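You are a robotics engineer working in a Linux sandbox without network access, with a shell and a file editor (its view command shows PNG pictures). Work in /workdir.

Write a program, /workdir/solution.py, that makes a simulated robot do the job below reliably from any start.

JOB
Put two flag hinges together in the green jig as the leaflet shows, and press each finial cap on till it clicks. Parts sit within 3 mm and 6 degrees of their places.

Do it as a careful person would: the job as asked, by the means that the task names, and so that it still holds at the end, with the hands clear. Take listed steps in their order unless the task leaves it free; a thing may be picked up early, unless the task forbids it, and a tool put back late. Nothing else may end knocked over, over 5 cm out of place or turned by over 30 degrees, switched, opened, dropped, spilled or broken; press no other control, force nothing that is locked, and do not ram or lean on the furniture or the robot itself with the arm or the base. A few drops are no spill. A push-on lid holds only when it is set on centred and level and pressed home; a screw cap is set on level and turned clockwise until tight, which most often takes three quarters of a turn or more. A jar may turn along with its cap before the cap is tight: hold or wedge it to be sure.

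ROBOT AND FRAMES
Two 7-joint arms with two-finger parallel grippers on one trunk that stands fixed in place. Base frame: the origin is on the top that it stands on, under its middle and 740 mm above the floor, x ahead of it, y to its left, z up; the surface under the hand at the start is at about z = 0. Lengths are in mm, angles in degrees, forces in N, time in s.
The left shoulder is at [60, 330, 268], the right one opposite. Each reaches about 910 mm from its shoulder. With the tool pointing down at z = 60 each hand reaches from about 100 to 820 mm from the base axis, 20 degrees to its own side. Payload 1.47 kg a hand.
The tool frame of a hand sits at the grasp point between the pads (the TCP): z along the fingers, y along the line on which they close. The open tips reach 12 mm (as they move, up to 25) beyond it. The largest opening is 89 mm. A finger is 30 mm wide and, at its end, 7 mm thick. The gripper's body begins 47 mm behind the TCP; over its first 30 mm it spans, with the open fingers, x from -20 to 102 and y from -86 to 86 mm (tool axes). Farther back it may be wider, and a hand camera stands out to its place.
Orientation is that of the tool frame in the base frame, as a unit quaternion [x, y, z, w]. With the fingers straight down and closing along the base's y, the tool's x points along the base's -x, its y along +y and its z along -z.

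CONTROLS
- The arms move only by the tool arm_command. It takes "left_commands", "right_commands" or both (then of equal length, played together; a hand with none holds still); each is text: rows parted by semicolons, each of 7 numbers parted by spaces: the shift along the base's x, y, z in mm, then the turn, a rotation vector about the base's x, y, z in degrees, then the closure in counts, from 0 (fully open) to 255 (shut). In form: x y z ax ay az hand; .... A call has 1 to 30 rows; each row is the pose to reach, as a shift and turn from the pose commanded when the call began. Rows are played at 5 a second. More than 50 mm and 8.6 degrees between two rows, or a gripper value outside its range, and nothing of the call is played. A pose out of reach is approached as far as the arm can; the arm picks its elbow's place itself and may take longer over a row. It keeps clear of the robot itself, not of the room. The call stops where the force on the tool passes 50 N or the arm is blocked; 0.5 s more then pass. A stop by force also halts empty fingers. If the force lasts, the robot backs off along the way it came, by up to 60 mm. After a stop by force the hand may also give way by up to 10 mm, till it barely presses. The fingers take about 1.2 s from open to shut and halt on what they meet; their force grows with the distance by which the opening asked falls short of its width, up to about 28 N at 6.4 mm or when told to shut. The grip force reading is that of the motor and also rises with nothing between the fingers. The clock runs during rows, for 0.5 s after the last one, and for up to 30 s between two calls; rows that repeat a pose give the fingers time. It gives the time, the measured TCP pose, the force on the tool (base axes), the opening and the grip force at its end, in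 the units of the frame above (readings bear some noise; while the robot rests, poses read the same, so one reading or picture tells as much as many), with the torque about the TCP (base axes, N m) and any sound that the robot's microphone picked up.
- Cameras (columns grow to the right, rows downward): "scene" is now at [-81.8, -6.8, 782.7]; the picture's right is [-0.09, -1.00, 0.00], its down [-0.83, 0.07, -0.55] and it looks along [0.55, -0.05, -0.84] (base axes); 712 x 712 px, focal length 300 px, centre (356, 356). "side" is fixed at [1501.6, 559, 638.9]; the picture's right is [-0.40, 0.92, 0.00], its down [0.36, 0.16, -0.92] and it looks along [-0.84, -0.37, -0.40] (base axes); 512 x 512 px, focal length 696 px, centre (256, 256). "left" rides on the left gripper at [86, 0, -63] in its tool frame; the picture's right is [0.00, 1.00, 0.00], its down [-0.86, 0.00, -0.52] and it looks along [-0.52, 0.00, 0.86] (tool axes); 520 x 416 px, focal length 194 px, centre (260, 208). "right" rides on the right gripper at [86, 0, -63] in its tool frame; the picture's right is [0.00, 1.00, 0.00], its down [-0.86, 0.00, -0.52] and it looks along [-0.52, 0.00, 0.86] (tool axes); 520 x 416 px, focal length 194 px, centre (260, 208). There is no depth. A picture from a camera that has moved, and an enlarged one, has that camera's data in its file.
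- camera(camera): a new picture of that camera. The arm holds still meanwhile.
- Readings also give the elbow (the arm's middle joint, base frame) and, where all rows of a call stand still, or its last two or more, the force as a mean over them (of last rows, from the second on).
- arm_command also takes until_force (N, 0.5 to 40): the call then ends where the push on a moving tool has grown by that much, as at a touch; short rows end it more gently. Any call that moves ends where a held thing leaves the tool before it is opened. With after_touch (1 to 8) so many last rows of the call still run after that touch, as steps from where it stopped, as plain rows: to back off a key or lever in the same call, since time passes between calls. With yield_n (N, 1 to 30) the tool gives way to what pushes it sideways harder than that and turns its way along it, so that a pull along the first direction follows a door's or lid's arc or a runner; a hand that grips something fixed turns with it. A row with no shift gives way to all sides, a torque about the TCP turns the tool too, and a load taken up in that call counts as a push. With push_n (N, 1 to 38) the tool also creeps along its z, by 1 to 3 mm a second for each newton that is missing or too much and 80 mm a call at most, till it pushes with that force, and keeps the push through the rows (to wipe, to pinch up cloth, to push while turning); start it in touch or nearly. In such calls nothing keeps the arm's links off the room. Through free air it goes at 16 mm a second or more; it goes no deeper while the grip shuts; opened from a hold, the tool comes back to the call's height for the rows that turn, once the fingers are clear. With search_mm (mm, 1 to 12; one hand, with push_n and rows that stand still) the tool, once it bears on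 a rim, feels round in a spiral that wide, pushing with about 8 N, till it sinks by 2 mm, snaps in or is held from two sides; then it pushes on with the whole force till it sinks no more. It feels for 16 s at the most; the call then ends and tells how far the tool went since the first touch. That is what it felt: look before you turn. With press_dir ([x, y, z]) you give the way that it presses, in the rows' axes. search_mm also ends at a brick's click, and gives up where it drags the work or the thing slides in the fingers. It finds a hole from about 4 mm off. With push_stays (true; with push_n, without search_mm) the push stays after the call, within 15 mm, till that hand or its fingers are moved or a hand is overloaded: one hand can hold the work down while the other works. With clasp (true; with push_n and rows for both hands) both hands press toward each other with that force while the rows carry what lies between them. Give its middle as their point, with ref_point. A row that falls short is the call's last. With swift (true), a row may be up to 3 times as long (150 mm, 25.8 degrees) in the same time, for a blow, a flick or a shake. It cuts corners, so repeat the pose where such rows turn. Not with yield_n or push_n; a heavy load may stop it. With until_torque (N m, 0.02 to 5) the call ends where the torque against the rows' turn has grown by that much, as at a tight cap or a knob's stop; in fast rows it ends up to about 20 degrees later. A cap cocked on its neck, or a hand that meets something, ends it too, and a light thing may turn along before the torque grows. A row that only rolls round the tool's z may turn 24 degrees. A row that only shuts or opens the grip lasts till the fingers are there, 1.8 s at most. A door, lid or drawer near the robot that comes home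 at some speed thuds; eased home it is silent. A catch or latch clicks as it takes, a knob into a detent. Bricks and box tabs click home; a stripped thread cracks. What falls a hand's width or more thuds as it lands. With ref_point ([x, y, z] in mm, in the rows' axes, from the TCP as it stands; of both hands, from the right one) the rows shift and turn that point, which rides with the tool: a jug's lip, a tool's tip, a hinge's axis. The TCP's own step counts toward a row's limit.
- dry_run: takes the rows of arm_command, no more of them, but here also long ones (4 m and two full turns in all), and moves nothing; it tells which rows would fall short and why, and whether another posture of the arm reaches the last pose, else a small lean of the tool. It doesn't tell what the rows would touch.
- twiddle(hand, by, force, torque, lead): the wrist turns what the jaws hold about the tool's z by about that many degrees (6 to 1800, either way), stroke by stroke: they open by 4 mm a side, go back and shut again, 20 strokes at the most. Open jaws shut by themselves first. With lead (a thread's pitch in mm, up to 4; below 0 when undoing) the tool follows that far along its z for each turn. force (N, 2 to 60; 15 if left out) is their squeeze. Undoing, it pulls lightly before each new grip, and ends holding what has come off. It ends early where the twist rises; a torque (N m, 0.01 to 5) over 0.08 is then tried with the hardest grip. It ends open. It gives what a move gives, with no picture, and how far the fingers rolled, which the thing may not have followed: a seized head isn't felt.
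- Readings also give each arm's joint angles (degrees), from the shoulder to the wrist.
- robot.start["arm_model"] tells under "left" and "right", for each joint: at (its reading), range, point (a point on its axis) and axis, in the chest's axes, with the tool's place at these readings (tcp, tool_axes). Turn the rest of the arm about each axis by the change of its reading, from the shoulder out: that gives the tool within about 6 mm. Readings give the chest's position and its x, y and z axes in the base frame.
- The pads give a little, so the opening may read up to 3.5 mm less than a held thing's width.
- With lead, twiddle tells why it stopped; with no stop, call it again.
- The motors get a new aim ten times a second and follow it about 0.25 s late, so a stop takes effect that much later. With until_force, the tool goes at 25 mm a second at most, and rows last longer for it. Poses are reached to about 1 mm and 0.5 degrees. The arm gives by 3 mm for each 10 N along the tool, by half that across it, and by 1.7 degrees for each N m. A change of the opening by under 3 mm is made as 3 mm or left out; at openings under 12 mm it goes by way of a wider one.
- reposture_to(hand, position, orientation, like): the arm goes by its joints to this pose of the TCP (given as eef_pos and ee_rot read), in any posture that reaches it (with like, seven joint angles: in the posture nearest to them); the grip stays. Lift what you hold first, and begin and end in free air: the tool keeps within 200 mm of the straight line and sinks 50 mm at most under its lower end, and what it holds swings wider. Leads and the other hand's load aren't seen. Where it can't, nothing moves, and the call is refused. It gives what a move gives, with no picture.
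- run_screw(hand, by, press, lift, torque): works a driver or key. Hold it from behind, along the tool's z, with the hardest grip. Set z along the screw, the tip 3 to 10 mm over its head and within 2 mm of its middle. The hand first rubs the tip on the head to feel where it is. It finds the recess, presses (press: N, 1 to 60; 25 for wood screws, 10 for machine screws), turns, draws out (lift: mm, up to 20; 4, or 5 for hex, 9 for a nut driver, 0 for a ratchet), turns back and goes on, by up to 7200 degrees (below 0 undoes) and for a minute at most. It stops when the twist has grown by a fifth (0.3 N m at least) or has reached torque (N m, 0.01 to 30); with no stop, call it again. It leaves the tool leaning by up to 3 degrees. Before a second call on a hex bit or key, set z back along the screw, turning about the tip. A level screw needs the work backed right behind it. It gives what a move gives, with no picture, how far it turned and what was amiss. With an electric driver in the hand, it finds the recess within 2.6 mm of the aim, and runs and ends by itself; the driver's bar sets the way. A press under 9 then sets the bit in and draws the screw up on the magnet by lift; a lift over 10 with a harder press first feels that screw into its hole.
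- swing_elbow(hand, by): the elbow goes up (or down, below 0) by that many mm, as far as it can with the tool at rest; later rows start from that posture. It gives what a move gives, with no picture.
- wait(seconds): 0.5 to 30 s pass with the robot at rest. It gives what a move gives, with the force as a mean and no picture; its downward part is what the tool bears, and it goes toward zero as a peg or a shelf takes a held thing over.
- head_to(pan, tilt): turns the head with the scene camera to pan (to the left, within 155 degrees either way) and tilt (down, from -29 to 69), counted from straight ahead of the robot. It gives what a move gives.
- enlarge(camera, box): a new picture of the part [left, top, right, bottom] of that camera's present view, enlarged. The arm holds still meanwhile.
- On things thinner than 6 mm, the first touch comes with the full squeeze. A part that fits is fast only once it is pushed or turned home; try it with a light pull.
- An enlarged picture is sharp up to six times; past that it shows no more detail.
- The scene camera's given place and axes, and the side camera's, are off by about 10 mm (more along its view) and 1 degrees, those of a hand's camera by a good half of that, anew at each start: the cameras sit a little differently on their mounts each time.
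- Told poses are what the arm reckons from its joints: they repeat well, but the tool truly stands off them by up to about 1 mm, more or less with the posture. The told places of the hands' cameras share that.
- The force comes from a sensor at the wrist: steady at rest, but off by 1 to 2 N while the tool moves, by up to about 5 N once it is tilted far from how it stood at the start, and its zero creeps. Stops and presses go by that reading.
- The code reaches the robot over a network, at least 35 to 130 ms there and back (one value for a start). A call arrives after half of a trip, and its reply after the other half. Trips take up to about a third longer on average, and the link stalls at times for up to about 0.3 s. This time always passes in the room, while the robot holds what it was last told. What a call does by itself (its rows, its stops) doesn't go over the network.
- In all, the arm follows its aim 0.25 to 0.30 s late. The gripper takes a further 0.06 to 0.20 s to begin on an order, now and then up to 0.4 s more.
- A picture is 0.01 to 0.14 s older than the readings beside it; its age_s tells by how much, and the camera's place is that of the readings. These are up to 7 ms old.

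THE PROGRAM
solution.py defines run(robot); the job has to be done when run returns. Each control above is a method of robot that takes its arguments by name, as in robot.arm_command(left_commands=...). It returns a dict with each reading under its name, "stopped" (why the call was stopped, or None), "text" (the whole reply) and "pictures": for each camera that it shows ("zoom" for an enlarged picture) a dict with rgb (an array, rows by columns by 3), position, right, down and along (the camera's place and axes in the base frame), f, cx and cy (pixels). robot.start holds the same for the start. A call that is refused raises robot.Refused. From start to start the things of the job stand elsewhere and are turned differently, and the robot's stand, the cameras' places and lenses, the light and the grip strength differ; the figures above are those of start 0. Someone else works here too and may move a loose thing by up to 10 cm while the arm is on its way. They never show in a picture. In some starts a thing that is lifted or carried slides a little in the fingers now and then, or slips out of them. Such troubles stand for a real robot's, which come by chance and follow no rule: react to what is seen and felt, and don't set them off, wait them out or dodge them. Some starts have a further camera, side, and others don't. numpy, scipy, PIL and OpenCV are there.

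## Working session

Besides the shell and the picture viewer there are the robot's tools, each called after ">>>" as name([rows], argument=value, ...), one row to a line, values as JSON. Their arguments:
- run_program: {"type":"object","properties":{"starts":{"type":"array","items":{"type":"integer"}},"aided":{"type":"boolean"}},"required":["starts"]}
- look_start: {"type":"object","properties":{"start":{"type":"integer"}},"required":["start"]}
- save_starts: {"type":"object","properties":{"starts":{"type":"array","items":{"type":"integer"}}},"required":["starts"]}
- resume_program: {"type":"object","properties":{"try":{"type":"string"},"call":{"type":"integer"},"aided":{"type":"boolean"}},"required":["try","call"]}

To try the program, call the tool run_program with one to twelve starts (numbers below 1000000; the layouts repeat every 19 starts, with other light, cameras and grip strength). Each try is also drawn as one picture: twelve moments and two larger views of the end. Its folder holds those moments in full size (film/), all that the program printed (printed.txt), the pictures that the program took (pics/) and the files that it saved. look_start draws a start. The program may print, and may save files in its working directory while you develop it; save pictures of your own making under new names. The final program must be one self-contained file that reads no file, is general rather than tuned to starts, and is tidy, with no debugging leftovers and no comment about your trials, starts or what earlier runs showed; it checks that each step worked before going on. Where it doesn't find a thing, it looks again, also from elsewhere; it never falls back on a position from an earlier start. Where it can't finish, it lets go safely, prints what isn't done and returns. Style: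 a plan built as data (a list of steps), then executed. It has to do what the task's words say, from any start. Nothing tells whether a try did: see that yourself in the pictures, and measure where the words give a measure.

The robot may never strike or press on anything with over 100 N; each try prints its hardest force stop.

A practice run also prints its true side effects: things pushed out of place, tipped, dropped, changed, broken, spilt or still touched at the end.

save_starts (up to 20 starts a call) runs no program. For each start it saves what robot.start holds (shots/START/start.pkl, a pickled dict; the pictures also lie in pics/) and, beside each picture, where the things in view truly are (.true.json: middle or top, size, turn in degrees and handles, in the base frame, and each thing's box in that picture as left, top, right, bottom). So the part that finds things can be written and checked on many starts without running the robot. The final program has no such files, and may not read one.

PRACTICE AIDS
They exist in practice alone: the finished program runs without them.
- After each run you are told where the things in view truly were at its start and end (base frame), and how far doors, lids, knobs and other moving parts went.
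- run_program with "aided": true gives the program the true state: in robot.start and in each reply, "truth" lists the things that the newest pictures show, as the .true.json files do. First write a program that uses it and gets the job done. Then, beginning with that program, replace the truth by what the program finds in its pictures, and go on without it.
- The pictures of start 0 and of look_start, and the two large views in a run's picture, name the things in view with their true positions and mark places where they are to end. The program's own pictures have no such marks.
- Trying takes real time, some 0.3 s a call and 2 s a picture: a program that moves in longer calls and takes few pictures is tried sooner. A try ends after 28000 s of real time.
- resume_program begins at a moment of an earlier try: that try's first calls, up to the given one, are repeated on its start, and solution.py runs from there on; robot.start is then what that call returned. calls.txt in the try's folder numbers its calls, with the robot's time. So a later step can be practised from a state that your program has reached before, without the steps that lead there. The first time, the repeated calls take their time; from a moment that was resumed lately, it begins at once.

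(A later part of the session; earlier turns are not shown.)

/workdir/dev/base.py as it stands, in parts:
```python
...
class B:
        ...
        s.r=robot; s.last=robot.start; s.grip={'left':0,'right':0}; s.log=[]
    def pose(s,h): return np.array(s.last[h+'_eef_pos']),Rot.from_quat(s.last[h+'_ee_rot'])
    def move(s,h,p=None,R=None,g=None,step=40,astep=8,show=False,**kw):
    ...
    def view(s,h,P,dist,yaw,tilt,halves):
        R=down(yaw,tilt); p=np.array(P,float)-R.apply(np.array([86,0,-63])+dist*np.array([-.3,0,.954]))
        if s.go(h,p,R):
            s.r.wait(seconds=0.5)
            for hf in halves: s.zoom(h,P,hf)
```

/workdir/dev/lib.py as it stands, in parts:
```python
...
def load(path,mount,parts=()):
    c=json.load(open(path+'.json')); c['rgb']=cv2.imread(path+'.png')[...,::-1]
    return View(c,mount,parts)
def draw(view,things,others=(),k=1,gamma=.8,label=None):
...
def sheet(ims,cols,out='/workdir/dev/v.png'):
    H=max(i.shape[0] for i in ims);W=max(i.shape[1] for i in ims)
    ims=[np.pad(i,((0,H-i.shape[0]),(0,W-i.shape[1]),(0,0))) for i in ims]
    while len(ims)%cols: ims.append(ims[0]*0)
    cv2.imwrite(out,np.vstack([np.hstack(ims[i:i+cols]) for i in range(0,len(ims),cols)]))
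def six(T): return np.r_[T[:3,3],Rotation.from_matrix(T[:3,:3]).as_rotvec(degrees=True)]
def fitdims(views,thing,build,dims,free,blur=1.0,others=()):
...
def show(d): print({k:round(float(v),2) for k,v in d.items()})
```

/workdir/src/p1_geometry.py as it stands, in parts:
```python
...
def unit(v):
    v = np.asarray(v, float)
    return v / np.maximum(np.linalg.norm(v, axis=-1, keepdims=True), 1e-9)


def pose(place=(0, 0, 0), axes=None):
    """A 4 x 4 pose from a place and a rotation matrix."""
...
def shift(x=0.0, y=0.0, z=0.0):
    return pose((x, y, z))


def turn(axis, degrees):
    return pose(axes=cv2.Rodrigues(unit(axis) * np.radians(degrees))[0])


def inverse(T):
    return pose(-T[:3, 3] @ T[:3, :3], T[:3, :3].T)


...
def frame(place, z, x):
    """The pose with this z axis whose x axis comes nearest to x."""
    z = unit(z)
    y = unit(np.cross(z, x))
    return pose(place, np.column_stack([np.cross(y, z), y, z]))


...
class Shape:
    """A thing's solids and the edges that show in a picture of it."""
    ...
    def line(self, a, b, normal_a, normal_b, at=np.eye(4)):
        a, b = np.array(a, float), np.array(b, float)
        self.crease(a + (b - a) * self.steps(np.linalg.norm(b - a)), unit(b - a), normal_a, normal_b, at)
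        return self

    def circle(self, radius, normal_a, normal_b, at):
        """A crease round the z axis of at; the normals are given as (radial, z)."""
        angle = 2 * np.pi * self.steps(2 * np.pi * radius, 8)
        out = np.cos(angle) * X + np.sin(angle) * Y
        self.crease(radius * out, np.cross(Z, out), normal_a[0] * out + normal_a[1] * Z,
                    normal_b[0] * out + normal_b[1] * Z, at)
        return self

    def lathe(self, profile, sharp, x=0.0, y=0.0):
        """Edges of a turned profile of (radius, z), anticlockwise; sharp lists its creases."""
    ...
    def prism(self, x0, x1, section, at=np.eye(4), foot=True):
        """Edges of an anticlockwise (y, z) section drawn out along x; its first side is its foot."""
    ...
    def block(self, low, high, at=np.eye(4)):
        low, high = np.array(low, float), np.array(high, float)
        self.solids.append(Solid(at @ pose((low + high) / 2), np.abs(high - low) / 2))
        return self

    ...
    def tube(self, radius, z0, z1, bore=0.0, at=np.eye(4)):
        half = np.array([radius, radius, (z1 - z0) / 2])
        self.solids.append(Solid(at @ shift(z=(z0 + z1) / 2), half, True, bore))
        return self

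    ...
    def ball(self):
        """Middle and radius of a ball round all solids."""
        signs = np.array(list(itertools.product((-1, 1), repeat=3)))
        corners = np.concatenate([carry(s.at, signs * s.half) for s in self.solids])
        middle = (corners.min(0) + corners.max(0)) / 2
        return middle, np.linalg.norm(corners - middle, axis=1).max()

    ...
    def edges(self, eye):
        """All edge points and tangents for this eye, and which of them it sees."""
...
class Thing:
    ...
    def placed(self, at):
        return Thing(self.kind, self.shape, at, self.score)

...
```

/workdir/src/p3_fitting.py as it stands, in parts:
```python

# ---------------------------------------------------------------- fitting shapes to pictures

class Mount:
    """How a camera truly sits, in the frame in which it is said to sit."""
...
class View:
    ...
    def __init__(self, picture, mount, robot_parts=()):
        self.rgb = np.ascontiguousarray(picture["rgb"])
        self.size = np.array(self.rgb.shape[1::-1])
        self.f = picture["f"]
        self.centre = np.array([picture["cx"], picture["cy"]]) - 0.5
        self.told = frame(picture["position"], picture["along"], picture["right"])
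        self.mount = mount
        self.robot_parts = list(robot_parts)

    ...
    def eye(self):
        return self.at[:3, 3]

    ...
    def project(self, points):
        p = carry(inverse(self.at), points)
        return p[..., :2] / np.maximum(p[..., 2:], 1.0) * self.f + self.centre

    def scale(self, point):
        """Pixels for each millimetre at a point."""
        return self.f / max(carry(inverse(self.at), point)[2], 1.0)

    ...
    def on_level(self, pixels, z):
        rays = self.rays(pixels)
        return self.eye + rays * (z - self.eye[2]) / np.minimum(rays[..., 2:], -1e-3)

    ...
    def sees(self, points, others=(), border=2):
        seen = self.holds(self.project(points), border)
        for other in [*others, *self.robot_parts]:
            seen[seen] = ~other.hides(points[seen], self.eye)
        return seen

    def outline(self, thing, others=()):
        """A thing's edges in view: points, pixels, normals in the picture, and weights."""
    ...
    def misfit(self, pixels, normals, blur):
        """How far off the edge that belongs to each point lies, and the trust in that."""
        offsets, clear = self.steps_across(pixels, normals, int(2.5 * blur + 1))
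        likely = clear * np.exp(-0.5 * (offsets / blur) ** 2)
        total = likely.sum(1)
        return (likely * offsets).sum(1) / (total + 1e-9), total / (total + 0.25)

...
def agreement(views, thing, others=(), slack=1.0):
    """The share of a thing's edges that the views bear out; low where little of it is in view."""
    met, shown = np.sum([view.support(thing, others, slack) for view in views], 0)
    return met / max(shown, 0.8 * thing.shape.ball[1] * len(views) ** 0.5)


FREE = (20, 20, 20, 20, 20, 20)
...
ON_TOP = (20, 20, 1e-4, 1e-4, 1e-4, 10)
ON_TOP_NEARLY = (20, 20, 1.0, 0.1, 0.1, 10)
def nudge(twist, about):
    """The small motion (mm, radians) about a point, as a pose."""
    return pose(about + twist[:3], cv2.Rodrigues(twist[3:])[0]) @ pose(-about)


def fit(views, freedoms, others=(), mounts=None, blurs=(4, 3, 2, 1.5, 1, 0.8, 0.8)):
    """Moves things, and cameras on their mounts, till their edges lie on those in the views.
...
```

View /workdir/dev/v.png

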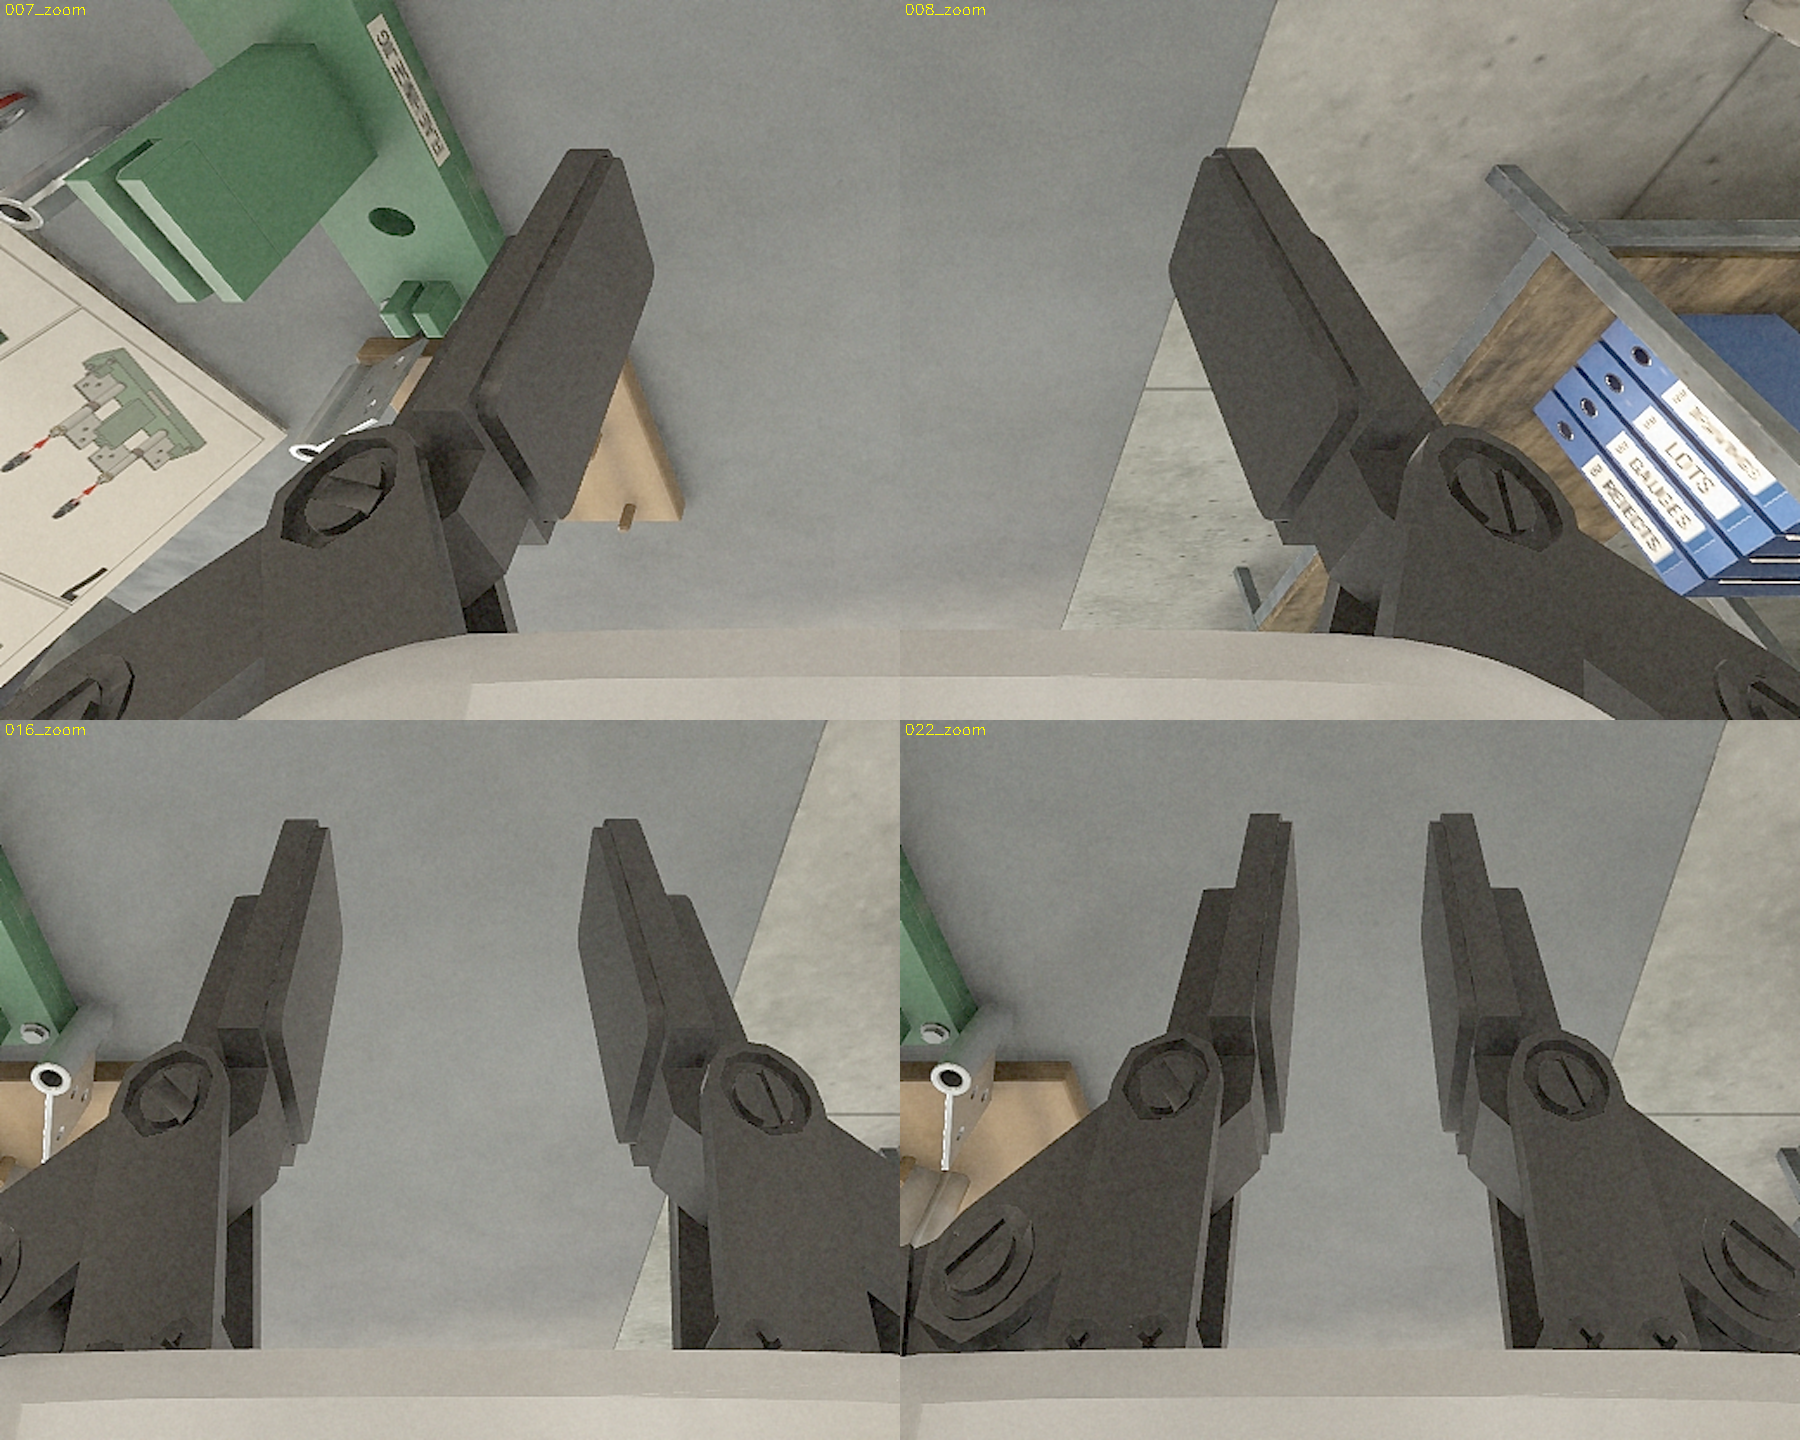

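```bash
cd /workdir; cat >> src/p3_fitting.py <<'E'


class EdgeMap:
    """Where edges of each of twelve directions lie in part of a view, at a coarser scale."""

    def __init__(self, view, middle, radius, density):
        self.view = view
        self.zoom = min(1.0, density / view.scale(middle))
        self.density = self.zoom * view.scale(middle)
        half = int(radius * self.density) + 4
        self.corner = np.round(view.project(middle) * self.zoom) - half
        tones = view.tones if self.zoom > 0.8 else cv2.GaussianBlur(view.tones, (0, 0), 0.5 / self.zoom)
        warp = np.column_stack([np.eye(2) * self.zoom, -self.corner])
        patch = cv2.warpAffine(tones, warp, (2 * half + 1,) * 2, borderMode=cv2.BORDER_REPLICATE)
        inside = cv2.warpAffine(np.ones(tones.shape[:2], np.float32), warp, (2 * half + 1,) * 2)
        dx, dy = cv2.Scharr(patch, -1, 1, 0, scale=1 / 32), cv2.Scharr(patch, -1, 0, 1, scale=1 / 32)
        xx, xy, yy = (dx * dx).mean(-1), (dx * dy).mean(-1), (dy * dy).mean(-1)
        slope, direction = np.sqrt(xx + yy), 0.5 * np.arctan2(2 * xy, xx - yy)
        ridge = slope - 0.6 * cv2.GaussianBlur(slope, (0, 0), 1.5)
        clear = np.clip(ridge / max(view.grain * self.zoom ** 0.5, 0.6) - 0.4, 0, 1) * inside
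        self.maps = np.stack([self.spread(clear * np.cos(direction - k * np.pi / 12) ** 16) for k in range(12)])

    @staticmethod
    def spread(response):
        response = response.astype(np.float32)
        return cv2.GaussianBlur(cv2.dilate(response, np.ones((2, 2))), (0, 0), 0.6)

    def slide(self, thing, reach, others=()):
        """Slides a thing level by up to reach mm to where its edges match best."""
        _, pixels, normals, weights = self.view.outline(thing, others)
        if weights.sum() * thing.shape.spacing < 0.8 * thing.shape.ball[1]:
            return Thing(thing.kind, thing.shape, thing.at)
        span = int(reach * self.density + 0.5)
        windows = np.lib.stride_tricks.sliding_window_view(self.maps, (2 * span + 1,) * 2, (1, 2))
        some = slice(None, None, 1 + len(pixels) // 160)
        cell = np.round(pixels[some] * self.zoom - self.corner + 0.5).astype(int) - span
        cell = np.clip(cell, 0, windows.shape[1] - 1)
        direction = np.round(np.arctan2(normals[some, 1], normals[some, 0]) * 12 / np.pi).astype(int) % 12
        share = (weights[some] / weights[some].sum()).astype(np.float32)
        scores = np.einsum("i,ijk->jk", share, windows[direction, cell[:, 1], cell[:, 0]])
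        _, score, _, best = cv2.minMaxLoc(scores)
        middle = thing.middle
        moved = self.view.on_level(self.view.project(middle) + (np.array(best) - span) / self.zoom, middle[2])
        return Thing(thing.kind, thing.shape, pose(moved - middle) @ thing.at, score)
E
cat > dev/meas1.py <<'E'
exec(open('/workdir/dev/lib.py').read())
def jig(L=140.01,W=32.01,H=17.01,sx=68,sr=9.8,a0=107.01,a1=125.02,aw=11.01,ah=35.01,sl=2.51,ch=3.01,cw=5.01,tl=28.01,tw=11.01,th=83.01,tf=65.01,bx=128,by=22,br=7.01,bz=18.5,fl=9):
    s=Shape(3)
    s.box((-L,-W,0),(L,W,H))
    for at in (np.eye(4),turn(Z,180)):
        for x0,x1 in ((a0,a1),(-a1,-a0)):
            s.block((x0,sl,H),(x1,aw,ah-ch),at).block((x0,cw,H),(x1,aw,ah),at).prism(x0,x1,[(sl,H),(aw,H),(aw,ah),(cw,ah),(sl,ah-ch)],at)
        s.block((-tl,sl,H),(tl,tw,th-ch),at).block((-tl,cw,H),(tl,tw,th),at)
        s.circle(sr,(0,1),(-1,0),at@shift(sx,0,H))
        for y in (-by,by): s.circle(br,(0,1),(1,0),at@shift(bx,y,bz))
    s.block((-tl,-tw,H),(tl,tw,tf)).prism(-tl,tl,[(-tw,H),(tw,H),(tw,th),(cw,th),(sl,th-ch),(sl,tf),(-sl,tf),(-sl,th-ch),(-cw,th),(-tw,th)])
    return s
import inspect
def defaults(f): return {k:v.default for k,v in inspect.signature(f).parameters.items()}
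if __name__=='__main__':
    m=Mount(); D='/workdir/runs/005_start0/pics/'
    V=[load(D+'%03d_zoom'%i,m) for i in (29,36,43,49,56,62,69)]
    V2=[load(D+'%03d_zoom'%i,m) for i in (31,38,45,51,58,65,71,76,81)]
    d=defaults(jig); J=Thing('jig',jig(),shift(485,22))
    em=EdgeMap(V[0],J.middle,220,.5)
    J=max((em.slide(J.placed(shift(485,22)@turn(Z,a)),40) for a in np.arange(-10,10,1)),key=lambda t:t.score); print(six(J.at),J.score)
    fit(V,{J:ON_TOP},mounts={m:(6,6,6,1,1,1)},blurs=(12,12,10,8,8,6,6,5,4,4,3,3,2,2))
    print(six(J.at),six(m.error),agreement(V,J))
    free=[k for k in d if k not in('fl',)]
    for b in (3,3,2,2,2,1.5,1.5,1.5,1,1,1):
        r=fitdims(V,J,jig,d,free,b); fit(V,{J:ON_TOP_NEARLY},mounts={m:(6,6,6,1,1,1)},blurs=(b,b))
    print(r,six(J.at),six(m.error),agreement(V,J));show(d)
    for b in (2,2,1.5,1.5)+(1,)*25:
        r=fitdims(V+V2,J,jig,d,free,b); fit(V+V2,{J:ON_TOP_NEARLY},mounts={m:(6,6,6,1,1,1)},blurs=(b,))
    print(r,six(J.at),six(m.error),agreement(V+V2,J));show(d)
    for v in V:
        K=J.placed(J.at); fit([v],{K:FREE},blurs=(2,1,1,.8)); print(six(inverse(J.at)@K.at),round(agreement([v],K),2))
    pickle.dump((m.error,J.at),open('/workdir/dev/cal0.pkl','wb'))
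    sheet([draw(v,[J],k=1.7) for v in (V[1],V[2],V2[2],V2[3])],2)
E
time python3 dev/meas1.py
```

```text
[500.88  26.07  -0.     0.     0.     0.  ] 0.813804030418396
[500.18  24.89  -0.     0.     0.    -0.24] [-0.9   0.4  -1.53 -0.36 -0.33  0.28] 0.6642483655517107
0.38966371535800626 [500.21  24.89  -1.12   0.01   0.16   0.2 ] [-1.69 -0.65 -0.65 -0.42 -0.07 -0.13] 0.8769327822960457
{'L': 139.59, 'W': 31.8, 'H': 16.85, 'sx': 67.91, 'sr': 9.32, 'a0': 107.96, 'a1': 125.71, 'aw': 10.89, 'ah': 34.22, 'sl': 1.99, 'ch': 3.87, 'cw': 4.15, 'tl': 27.88, 'tw': 10.76, 'th': 82.09, 'tf': 66.92, 'bx': 127.79, 'by': 21.93, 'br': 6.36, 'bz': 18.77, 'fl': 9.0}
0.4522999264987031 [500.26  24.86  -0.98   0.03   0.1   -0.01] [-1.62 -0.27 -0.45 -0.33 -0.14  0.08] 0.8589021805396655
{'L': 139.58, 'W': 31.82, 'H': 16.65, 'sx': 67.85, 'sr': 9.38, 'a0': 107.97, 'a1': 125.8, 'aw': 10.92, 'ah': 33.82, 'sl': 1.97, 'ch': 4.2, 'cw': 4.18, 'tl': 27.86, 'tw': 10.76, 'th': 82.02, 'tf': 67.77, 'bx': 127.77, 'by': 21.93, 'br': 6.39, 'bz': 18.61, 'fl': 9.0}
[-0.2  -0.2  -0.09  0.06 -0.07  0.03] 0.87
[ 0.16  0.   -0.   -0.08 -0.08  0.06] 0.88
[-0.   -0.04 -0.08 -0.08  0.01 -0.01] 0.9
[-0.16  0.14  0.    0.06  0.01  0.04] 0.86
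[ 0.12 -0.14  0.07 -0.09  0.09 -0.02] 0.93
[ 0.05 -0.08 -0.26  0.08  0.    0.01] 0.8
[-0.19  0.23 -0.33  0.07  0.11  0.  ] 0.93
real	0m33.765s
user	0m37.616s
sys	0m0.174s
```

View /workdir/dev/v.png

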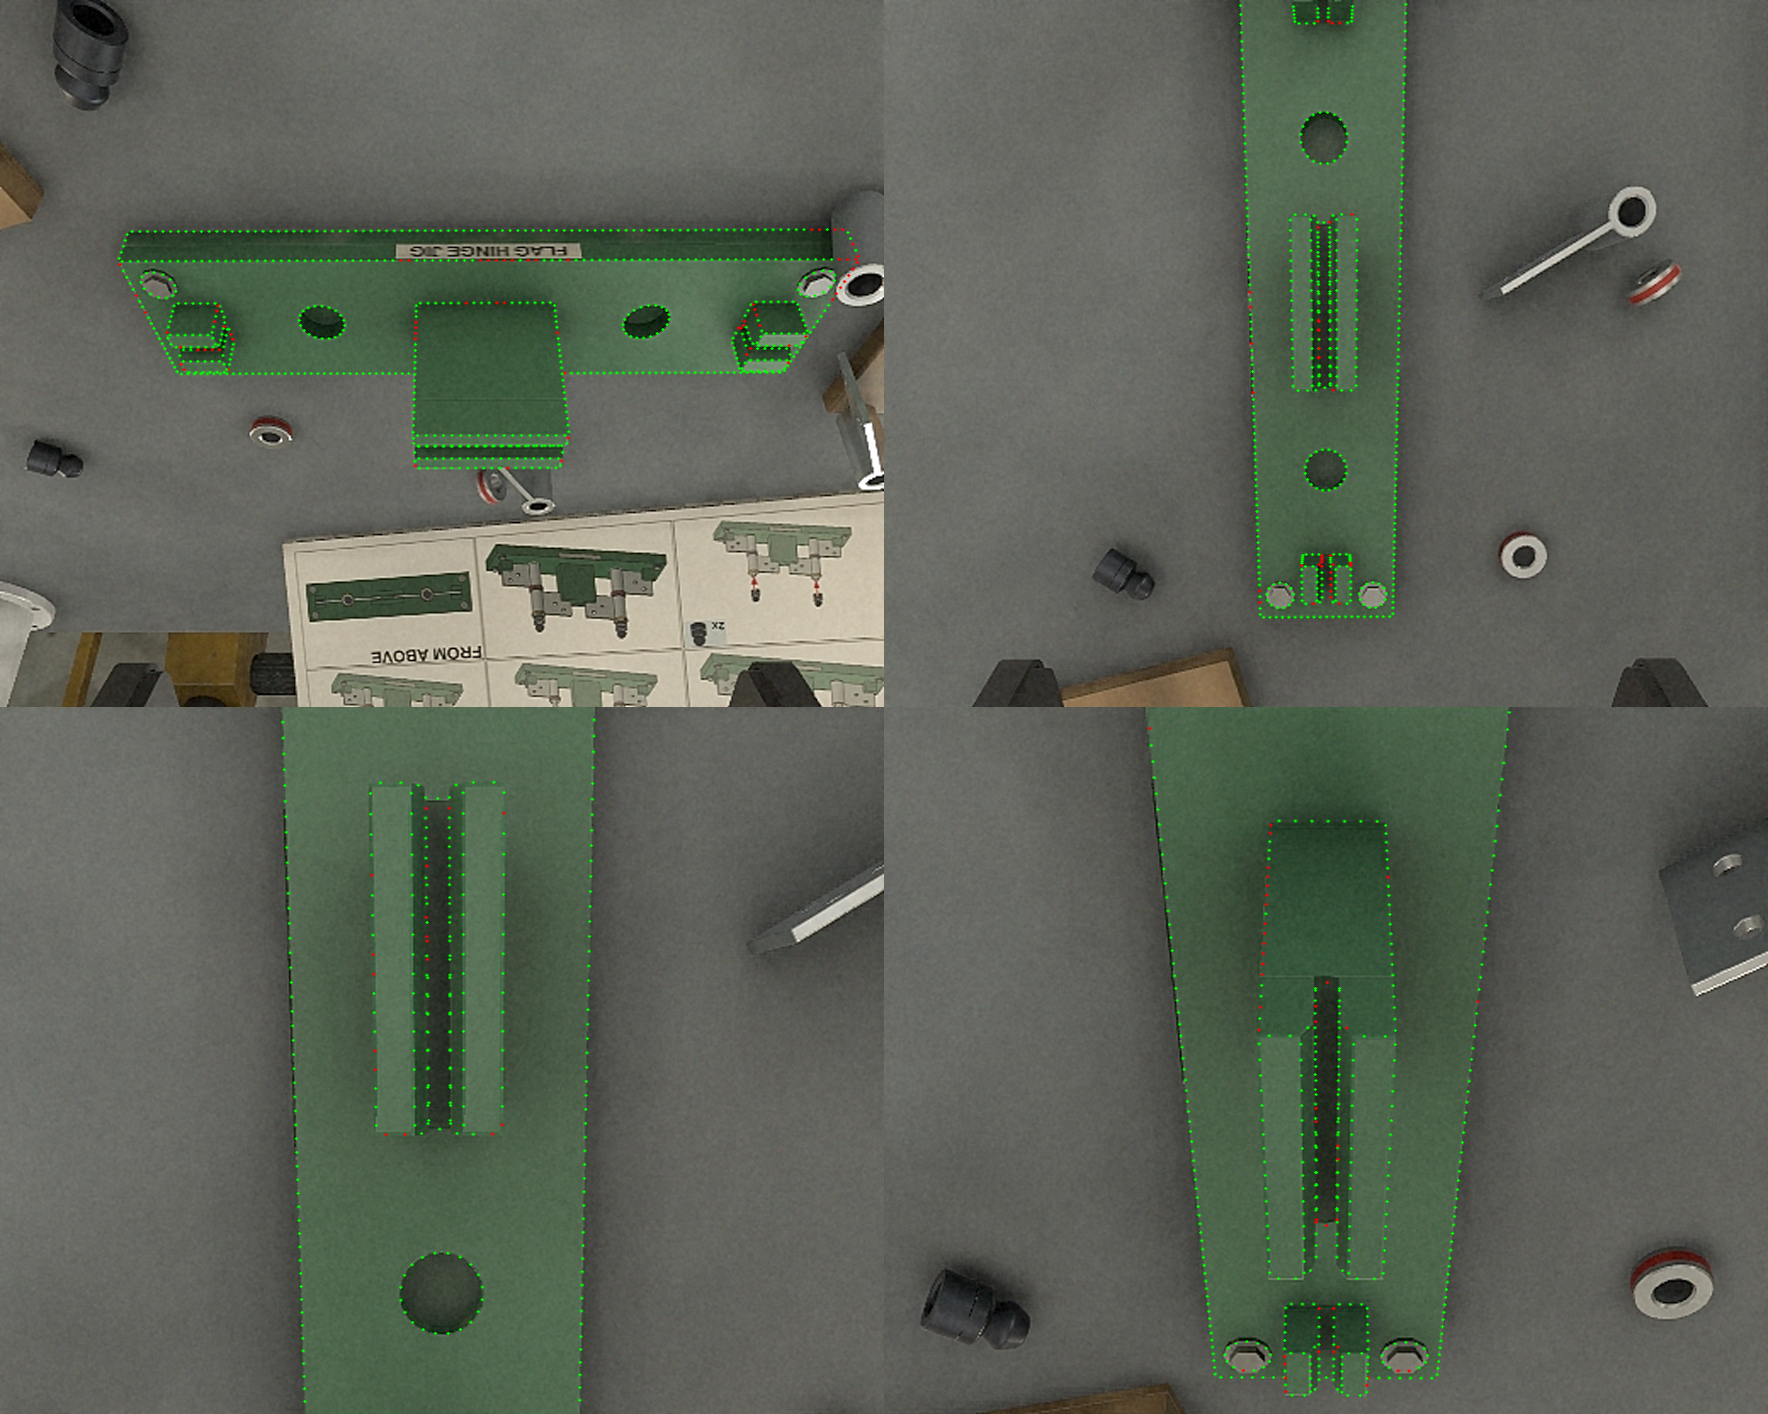

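```bash
cd /workdir; cat > dev/meas2.py <<'E'
exec(open('/workdir/dev/meas1.py').read().split("if __name__")[0])
m=Mount(); D='/workdir/runs/005_start0/pics/'
L=lambda ids:[load(D+'%03d_zoom'%i,m) for i in ids]
m.error,at=pickle.load(open('/workdir/dev/cal0.pkl','rb'))
d=dict(L=140,W=32,H=17,sx=68,sr=9.4,a0=108,a1=126,aw=11,ah=34,sl=2,ch=4,cw=4.2,tl=28,tw=11,th=82,tf=64.5,bx=128,by=22,br=6.4,bz=18.5)
J=Thing('jig',jig(**d),at)
V=L((29,36,43,49,56,62,69))+[load(f[:-5],m) for f in sorted(glob.glob(D+'*_left.json')) if 26<int(f[-13:-10])<130]
def rms(V,t,o=()):
    a=[v.misfit(*v.outline(t,o)[1:3],1.) for v in V if len(v.outline(t,o)[1])];B=np.concatenate([x[0] for x in a]);W=np.concatenate([x[1] for x in a]);return np.sqrt((W*B*B).sum()/W.sum())
f0=[v.f for v in V]
for k in (.994,.997,1.003,1.006,1):
    for v,f in zip(V,f0): v.f=f*k
    fit(V,{J:ON_TOP_NEARLY},mounts={m:(6,6,6,1,1,1)},blurs=(1.5,1.5,1,1,1,1,1,1,1,1)); print(k,rms(V,J),six(J.at),six(m.error))
for b in (1,)*6: fitdims(V,J,jig,d,['H','ah','th','bz','aw','tw'],b); fit(V,{J:ON_TOP_NEARLY},mounts={m:(6,6,6,1,1,1)},blurs=(1,))
show(d);print(six(J.at),six(m.error))
pickle.dump((m.error,J.at),open('/workdir/dev/cal1.pkl','wb'))
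def ring(R=11,c=.5,ci=.8,r=5.4,h=4,b=2):
    return Shape(1).tube(R-c,-h,h,r+ci).tube(R,c-h,h-c,r+ci).tube(R,ci-h,h-ci,r).lathe([(r+ci,-h),(R-c,-h),(R,c-h),(R,-b),(R,b),(R,h-c),(R-c,h),(r+ci,h),(r,h-ci),(r,ci-h)],range(10))
def washer(R=11,r=5.7,h=2):
    return Shape(1).tube(R,-h,h,r).lathe([(r,-h),(R,-h),(R,h),(r,h)],range(4))
def leaf(R=9,c=.3,ci=.8,r=5.4,h=20,t=1.5,l=56,x1=30,x2=44,hz=12,hr=3):
    s=Shape(1).tube(R,-h,h,r+ci).tube(R,ci-h,h-ci,r).lathe([(r+ci,-h),(R,-h),(R,h),(r+ci,h),(r,h-ci),(r,ci-h)],range(6)).box((R-.2,-t,-h),(l,t,h))
    for x,z in((x1,0),(x2,hz),(x2,-hz)):
        for sg in(-1,1): s.circle(hr,(0,1),(-1,0),shift(x,sg*t,z)@turn(X,-90*sg))
    return s
def cap(R=9,r=6,g=9,z1=14,z2=16,r2=4.5,z3=20.5,r3=7.4,z4=26,r4=5,z5=28):
    return Shape(1).tube(R,0,z1).tube(r4,z1,z4).tube(r3-.4,z3-.5,z3+.5).lathe([(r,0),(R,0),(R,g),(R,z1),(r2,z2),(r3,z3),(r4,z4),(0,z5),(0,10),(r,10)],[0,1,2,3])
def pin(r=5,rt=3.5,c=1.5,hz=8,R=9):
    return Shape(1).tube(R,0,hz).tube(r,0,111-c).tube(rt,0,111).lathe([(0,0),(R,0),(R,hz),(r,hz),(r,111-c),(rt,111),(0,111)],[2,3,4,5])
ims=[]
for name,b,ids,T,free in [('ring',ring,(87,91),shift(387,-71,4),None),('cap',cap,(97,102,106,111),shift(257,-93,9)@turn(Z,-39)@turn(Y,91)@shift(z=-14),None),
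   ('leaf',leaf,(117,121,126),shift(524,-72,20)@turn(Z,121)@shift(-23.5),None),('washer',washer,(152,157),shift(185,143,28),None),('pin',pin,(132,136,142,147),shift(283,168,4),None)]:
    V=L(ids); d={k:v+.003 for k,v in defaults(b).items()}; t=Thing(name,b(**d),T)
    fit(V,{t:(5,5,1,.5,.5,3)},blurs=(12,10,8,6,5,4,3,3,2,2))
    for v in V:
        v.mount=Mount(); v.mount.error=m.error.copy()
    for bl in (4,3,3,2,2,2,1.5,1.5,1,1,1,1,1):
        fit(V,{t:FIXED},mounts={v.mount:(.2,.2,.003,.01,.01,.01) for v in V},blurs=(bl,)); r=fitdims(V,t,b,d,list(d),bl)
    print(name,round(r,2),six(t.at),t.middle,round(agreement(V,t),2));show(d)
    ims+=[draw(v,[t],k=1.6)[100:600,170:670] for v in V[:3 if name in('cap','leaf') else 2]]
sheet(ims,4)
E
time python3 dev/meas2.py
```

```text
0.994 0.5122669981621933 [500.28  24.91  -1.12   0.05   0.03   0.01] [-1.68 -0.66  0.11 -0.46 -0.13  0.08]
0.997 0.5090724937177649 [500.28  24.91  -1.09   0.05   0.06   0.  ] [-1.66 -0.52 -0.49 -0.42 -0.13  0.08]
1.003 0.5171495077192623 [500.3   24.9   -1.05   0.03   0.1   -0.01] [-1.66 -0.23 -1.62 -0.35 -0.13  0.09]
1.006 0.5278145787738996 [500.3   24.9   -1.02   0.03   0.12  -0.01] [-1.67 -0.06 -2.18 -0.31 -0.13  0.09]
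1 0.5098160186471973 [500.29  24.9   -1.07   0.04   0.08  -0.  ] [-1.66 -0.37 -1.05 -0.39 -0.13  0.08]
{'L': 140.0, 'W': 32.0, 'H': 16.63, 'sx': 68.0, 'sr': 9.4, 'a0': 108.0, 'a1': 126.0, 'aw': 10.89, 'ah': 33.97, 'sl': 2.0, 'ch': 4.0, 'cw': 4.2, 'tl': 28.0, 'tw': 10.8, 'th': 82.11, 'tf': 64.5, 'bx': 128.0, 'by': 22.0, 'br': 6.4, 'bz': 18.49}
[500.29  24.89  -0.94   0.04   0.09  -0.01] [-1.68 -0.32 -1.02 -0.38 -0.13  0.09]
ring 0.42 [387.6  -70.91   2.82   0.18   0.04  -0.  ] [387.6  -70.91   2.82] 0.91
{'R': 11.02, 'c': 0.53, 'ci': 0.81, 'r': 5.35, 'h': 4.03, 'b': 1.73}
cap 0.59 [246.31 -84.47   8.1   30.16  87.1  -29.75] [256.7  -92.65   7.92] 0.77
{'R': 8.91, 'r': 6.09, 'g': 9.0, 'z1': 13.72, 'z2': 15.49, 'r2': 4.72, 'z3': 20.88, 'r3': 7.56, 'z4': 26.45, 'r4': 5.15, 'z5': 27.73}
leaf 0.56 [535.91 -92.6   18.69  -0.05  -0.04 120.79] [523.85 -72.36  18.68] 0.8
{'R': 8.79, 'c': 0.3, 'ci': 0.78, 'r': 5.26, 'h': 19.99, 't': 1.37, 'l': 55.91, 'x1': 29.03, 'x2': 43.03, 'hz': 10.97, 'hr': 2.93}
washer 0.45 [184.67 142.88  26.83  -0.31  -0.05   0.  ] [184.67 142.88  26.83] 0.89
{'R': 10.83, 'r': 5.95, 'h': 1.97}
pin 0.46 [283.29 168.39   3.28  -0.08   0.13   0.  ] [283.42 168.46  58.78] 0.89
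{'r': 4.97, 'rt': 3.49, 'c': 1.63, 'hz': 9.49, 'R': 8.52}
real	0m14.545s
user	0m14.350s
sys	0m0.222s
```

View /workdir/dev/v.png

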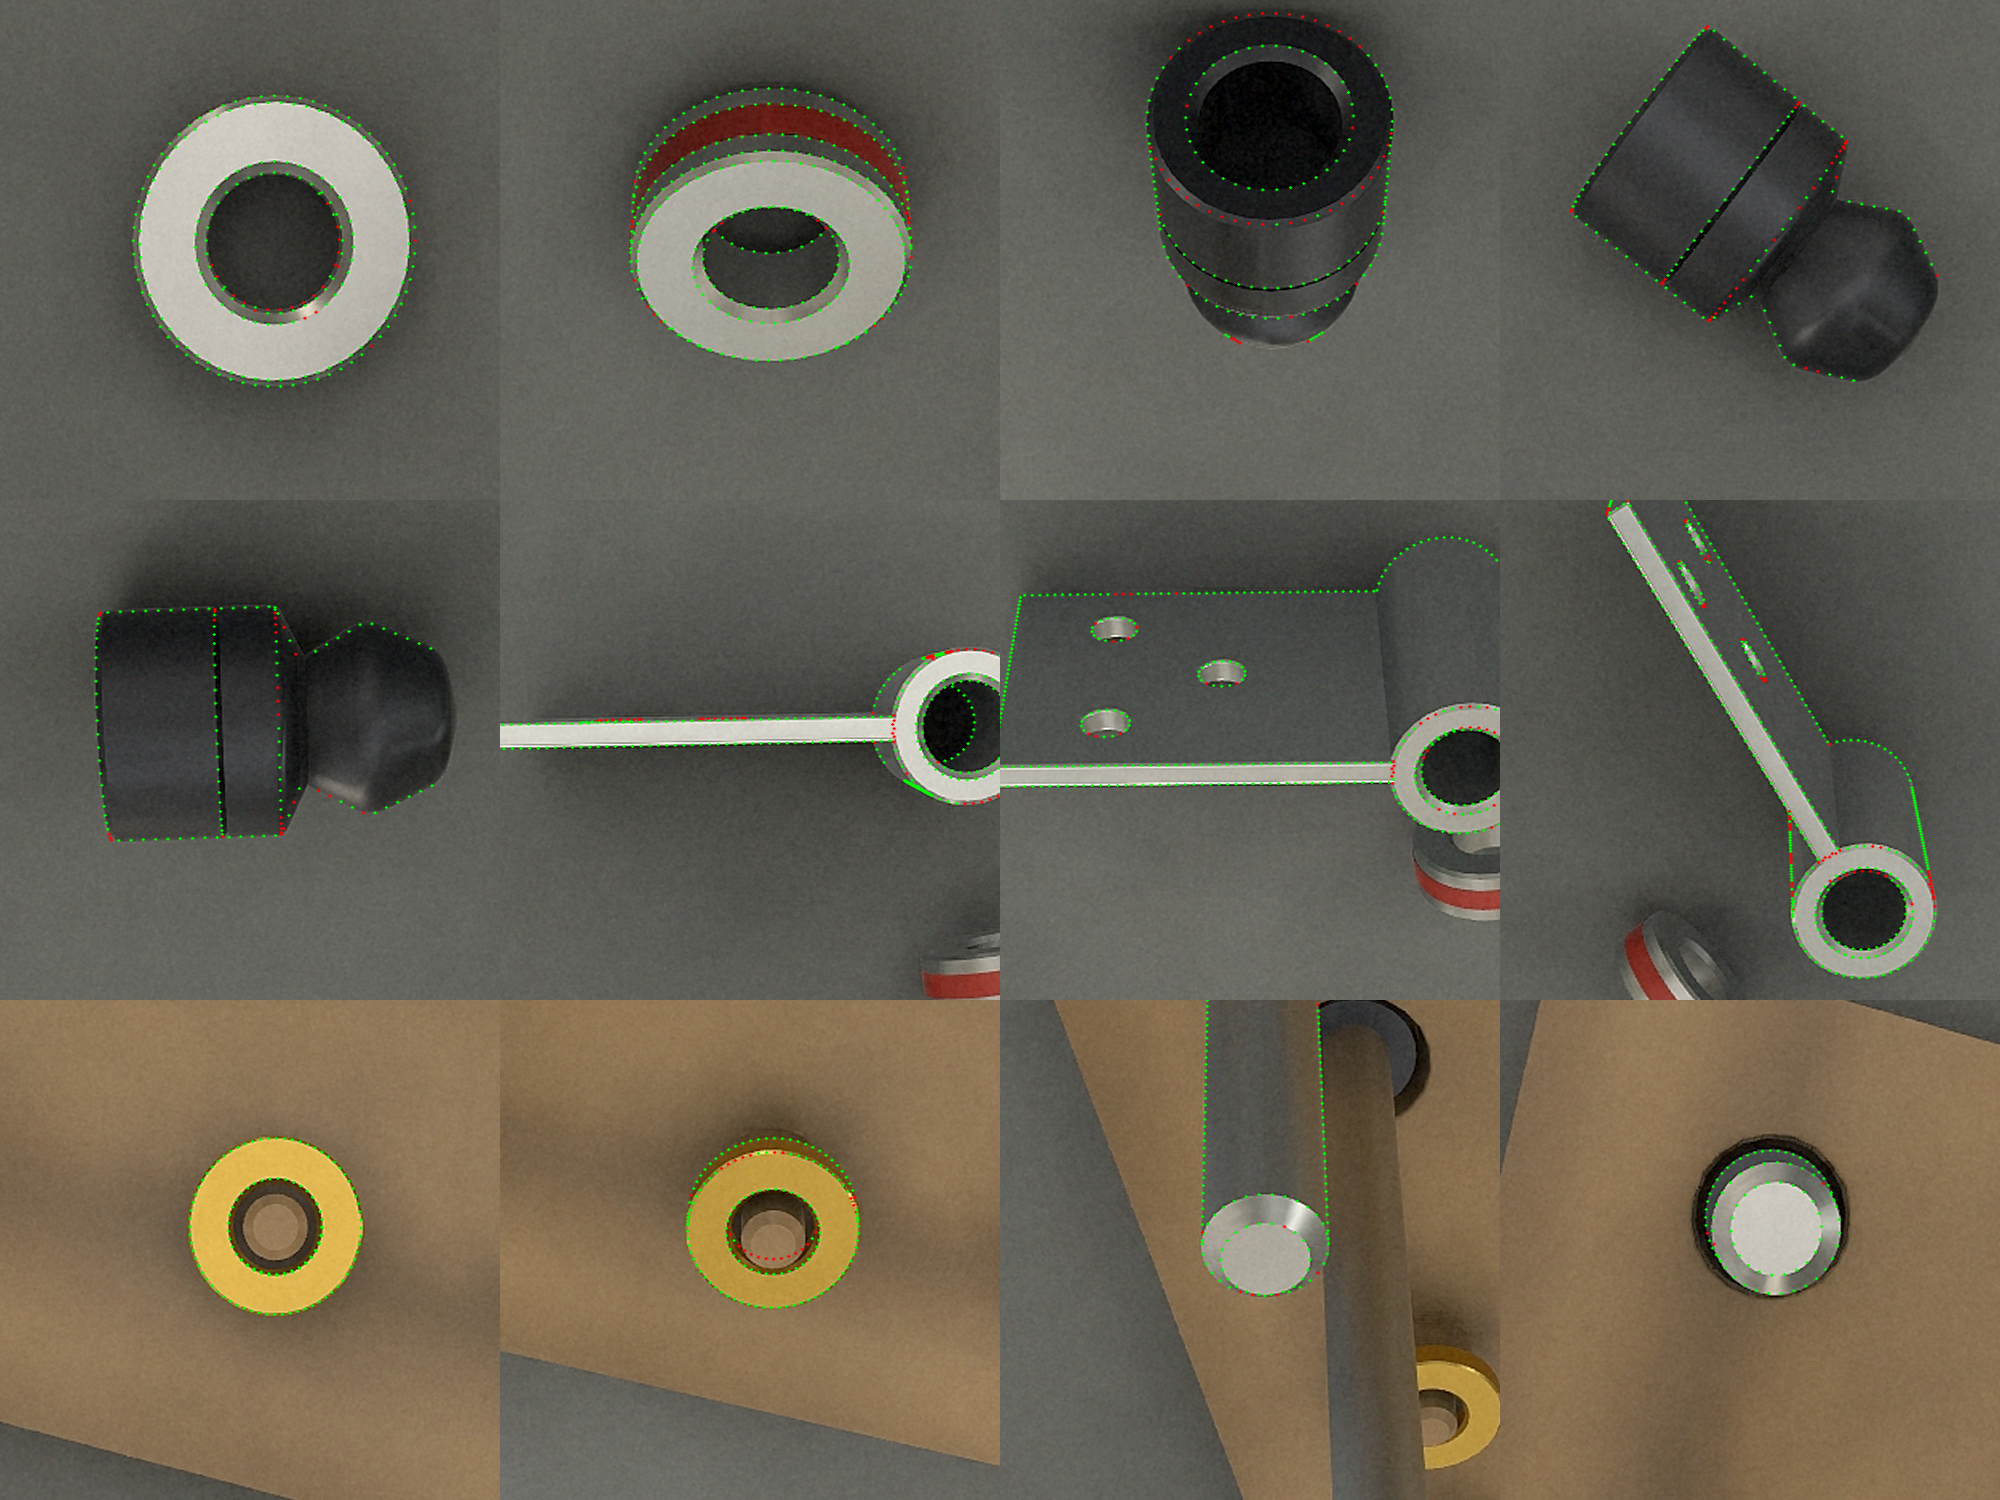

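```bash
cd /workdir
cat > dev/meas3.py <<'E'
exec(open('/workdir/dev/meas1.py').read().split("if __name__")[0])
m=Mount(); D='/workdir/runs/005_start0/pics/'
m.error,at=pickle.load(open('/workdir/dev/cal1.pkl','rb'))
CAM=frame((86,0,-63),(-.5165,0,.8563),Y)
def tipz(gap): return -29.9+np.sqrt(55**2-(gap/2-9)**2)
def hand(gap=40,px=15,pz=-1,fx=16,fy=6,cz=-.7,bx=8,by=13,bz=-6,rz=-40,qz=-38.5,rz2=-40,ez=-48,ex=22):
    s=Shape(.7)
    for sg in (-1,1):
        at=pose((0,sg*gap/2,tipz(gap)),np.diag([1,sg,1.]))
        s.block((-15,0,-37),(15,2,-3),at).block((-16,2,-39),(15.7,5.7,-3),at)
        s.line((-px,0,-35),(-px,0,-5),-Y,-Y,at).line((-11,0,pz),(11,0,pz),-Y,-Y,at)
        s.line((15.6,2.5,cz),(15.6,5.5,cz),X,X,at).line((fx,fy,-30),(fx,fy,-4),X,X,at)
        s.line((bx,by,-30),(bx,by,-11),X,X,at).line((7.5,8,bz),(7.5,12.3,bz),X,X,at)
        s.line((-16,2.5,rz),(-16,4,rz),-Z,-Z,at).line((16,2.5,rz2),(16,5.5,rz2),-Z,-Z,at)
    s.line((ex,-20,ez),(ex,20,ez),X,X)
    return s
if __name__=='__main__':
    A=[]
    for s in range(39):
        st=pickle.load(open(f'/workdir/shots/{s}/start.pkl','rb'))
        for h in('left','right'):
            p=st['pictures'][h];T=inverse(pose(st[h+'_eef_pos'],Rotation.from_quat(st[h+'_ee_rot']).as_matrix()))@frame(p['position'],p['along'],p['right']);A.append(np.r_[T[:3,3],T[:3,2]*1000])
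    print(np.mean(A,0),np.std(A,0)); a=np.mean(A,0); CAM=frame(a[:3],a[3:],Y)
    S=[(load(D+'%03d_zoom'%i,m),g) for i,g in((7,88.8),(8,88.8),(9,88.8),(13,44),(15,44),(16,44),(20,22.8),(21,22.8),(22,22.8))]
    for v,g in S: v.told=CAM
    d=defaults(hand); d.pop('gap')
    def step(free,blur,cam):
        A=[];B=[];W=[]
        for v,g in S:
            t=Thing('h',hand(g,**d),np.eye(4));P,T,seen=t.shape.edges(v.eye);seen&=v.sees(P);px=v.project(P[seen]);n=unit(v.project(P[seen]+.1*T[seen])-px)[:,::-1]*[1,-1]
            mm,tr=v.misfit(px,n,blur)
            c=[((v.project(hand(g,**{**d,k:d[k]+1e-4}).edges(v.eye)[0][seen])-px)*n).sum(1)/1e-4 for k in free]
            e0=m.error
            for j in range(6):
                m.error=e0@nudge(np.eye(6)[j]*1e-4*(1 if j<3 else .01),np.zeros(3)); c.append(((v.project(P[seen])-px)*n).sum(1)/1e-4*cam[j]);m.error=e0
            A.append(np.stack(c,1));B.append(mm);W.append(tr)
        A,B,W=map(np.concatenate,(A,B,W)); H=(A.T*W)@A+np.eye(A.shape[1]);x=np.linalg.solve(H,(A.T*W)@B)
        for k,y in zip(free,x): d[k]+=y
        m.error=m.error@nudge(x[-6:]*[1,1,1,.01,.01,.01],np.zeros(3)); return np.sqrt((W*B*B).sum()/W.sum()),W.mean()
    print(six(m.error))
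    for b in(4,3,3,2,2,2,1.5,1.5,1,1,1): r=step(list(d)[:-1],b,[0]*6)
    print(r);show(d)
    d.update(px=15,pz=-1,fx=16,fy=6,bx=8,rz=-40,rz2=-40)
    for b in(4,3,3,2,2,2,1.5,1.5,1,1,1,1,1): r=step(['cz','bz','ez','by'],b,[1]*6)
    print(r,six(m.error));show(d)
    for b in(1,)*8: r=step(['cz','bz','ez','by','pz','fy','rz2'],b,[1]*6)
    print(r,six(m.error));show(d)
    sheet([draw(v,[Thing('h',hand(g,**d),np.eye(4))],k=1.8,gamma=.6) for v,g in (S[0],S[5])],2)
E
time python3 dev/meas3.py
```

```text
[  86.16    0.02  -62.67 -517.05   -0.16  855.95] [0.65 0.44 0.93 0.72 0.93 0.43]
[-1.68 -0.32 -1.02 -0.38 -0.13  0.09]
(np.float64(0.37303213572375), np.float64(0.7581464759789593))
{'px': 14.67, 'pz': -0.83, 'fx': 15.88, 'fy': 7.01, 'cz': -1.64, 'bx': 7.7, 'by': 14.02, 'bz': -6.49, 'rz': -39.37, 'qz': -38.5, 'rz2': -39.41, 'ez': -48.15, 'ex': 22.0}
(np.float64(0.6985658704955562), np.float64(0.6705442867063137)) [-1.38 -0.75  0.05 -1.25 -0.2   0.16]
{'px': 15.0, 'pz': -1.0, 'fx': 16.0, 'fy': 6.0, 'cz': -3.27, 'bx': 8.0, 'by': 13.34, 'bz': -10.42, 'rz': -40.0, 'qz': -38.5, 'rz2': -40.0, 'ez': -48.09, 'ex': 22.0}
(np.float64(0.3299644402543517), np.float64(0.7548241628293989)) [-1.49  0.2  -1.46 -0.32 -0.16  0.16]
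{'px': 15.0, 'pz': -1.41, 'fx': 16.0, 'fy': 6.89, 'cz': -3.27, 'bx': 8.0, 'by': 13.8, 'bz': -9.75, 'rz': -40.0, 'qz': -38.5, 'rz2': -40.1, 'ez': -48.79, 'ex': 22.0}
real	0m3.710s
user	0m3.646s
sys	0m0.220s
```

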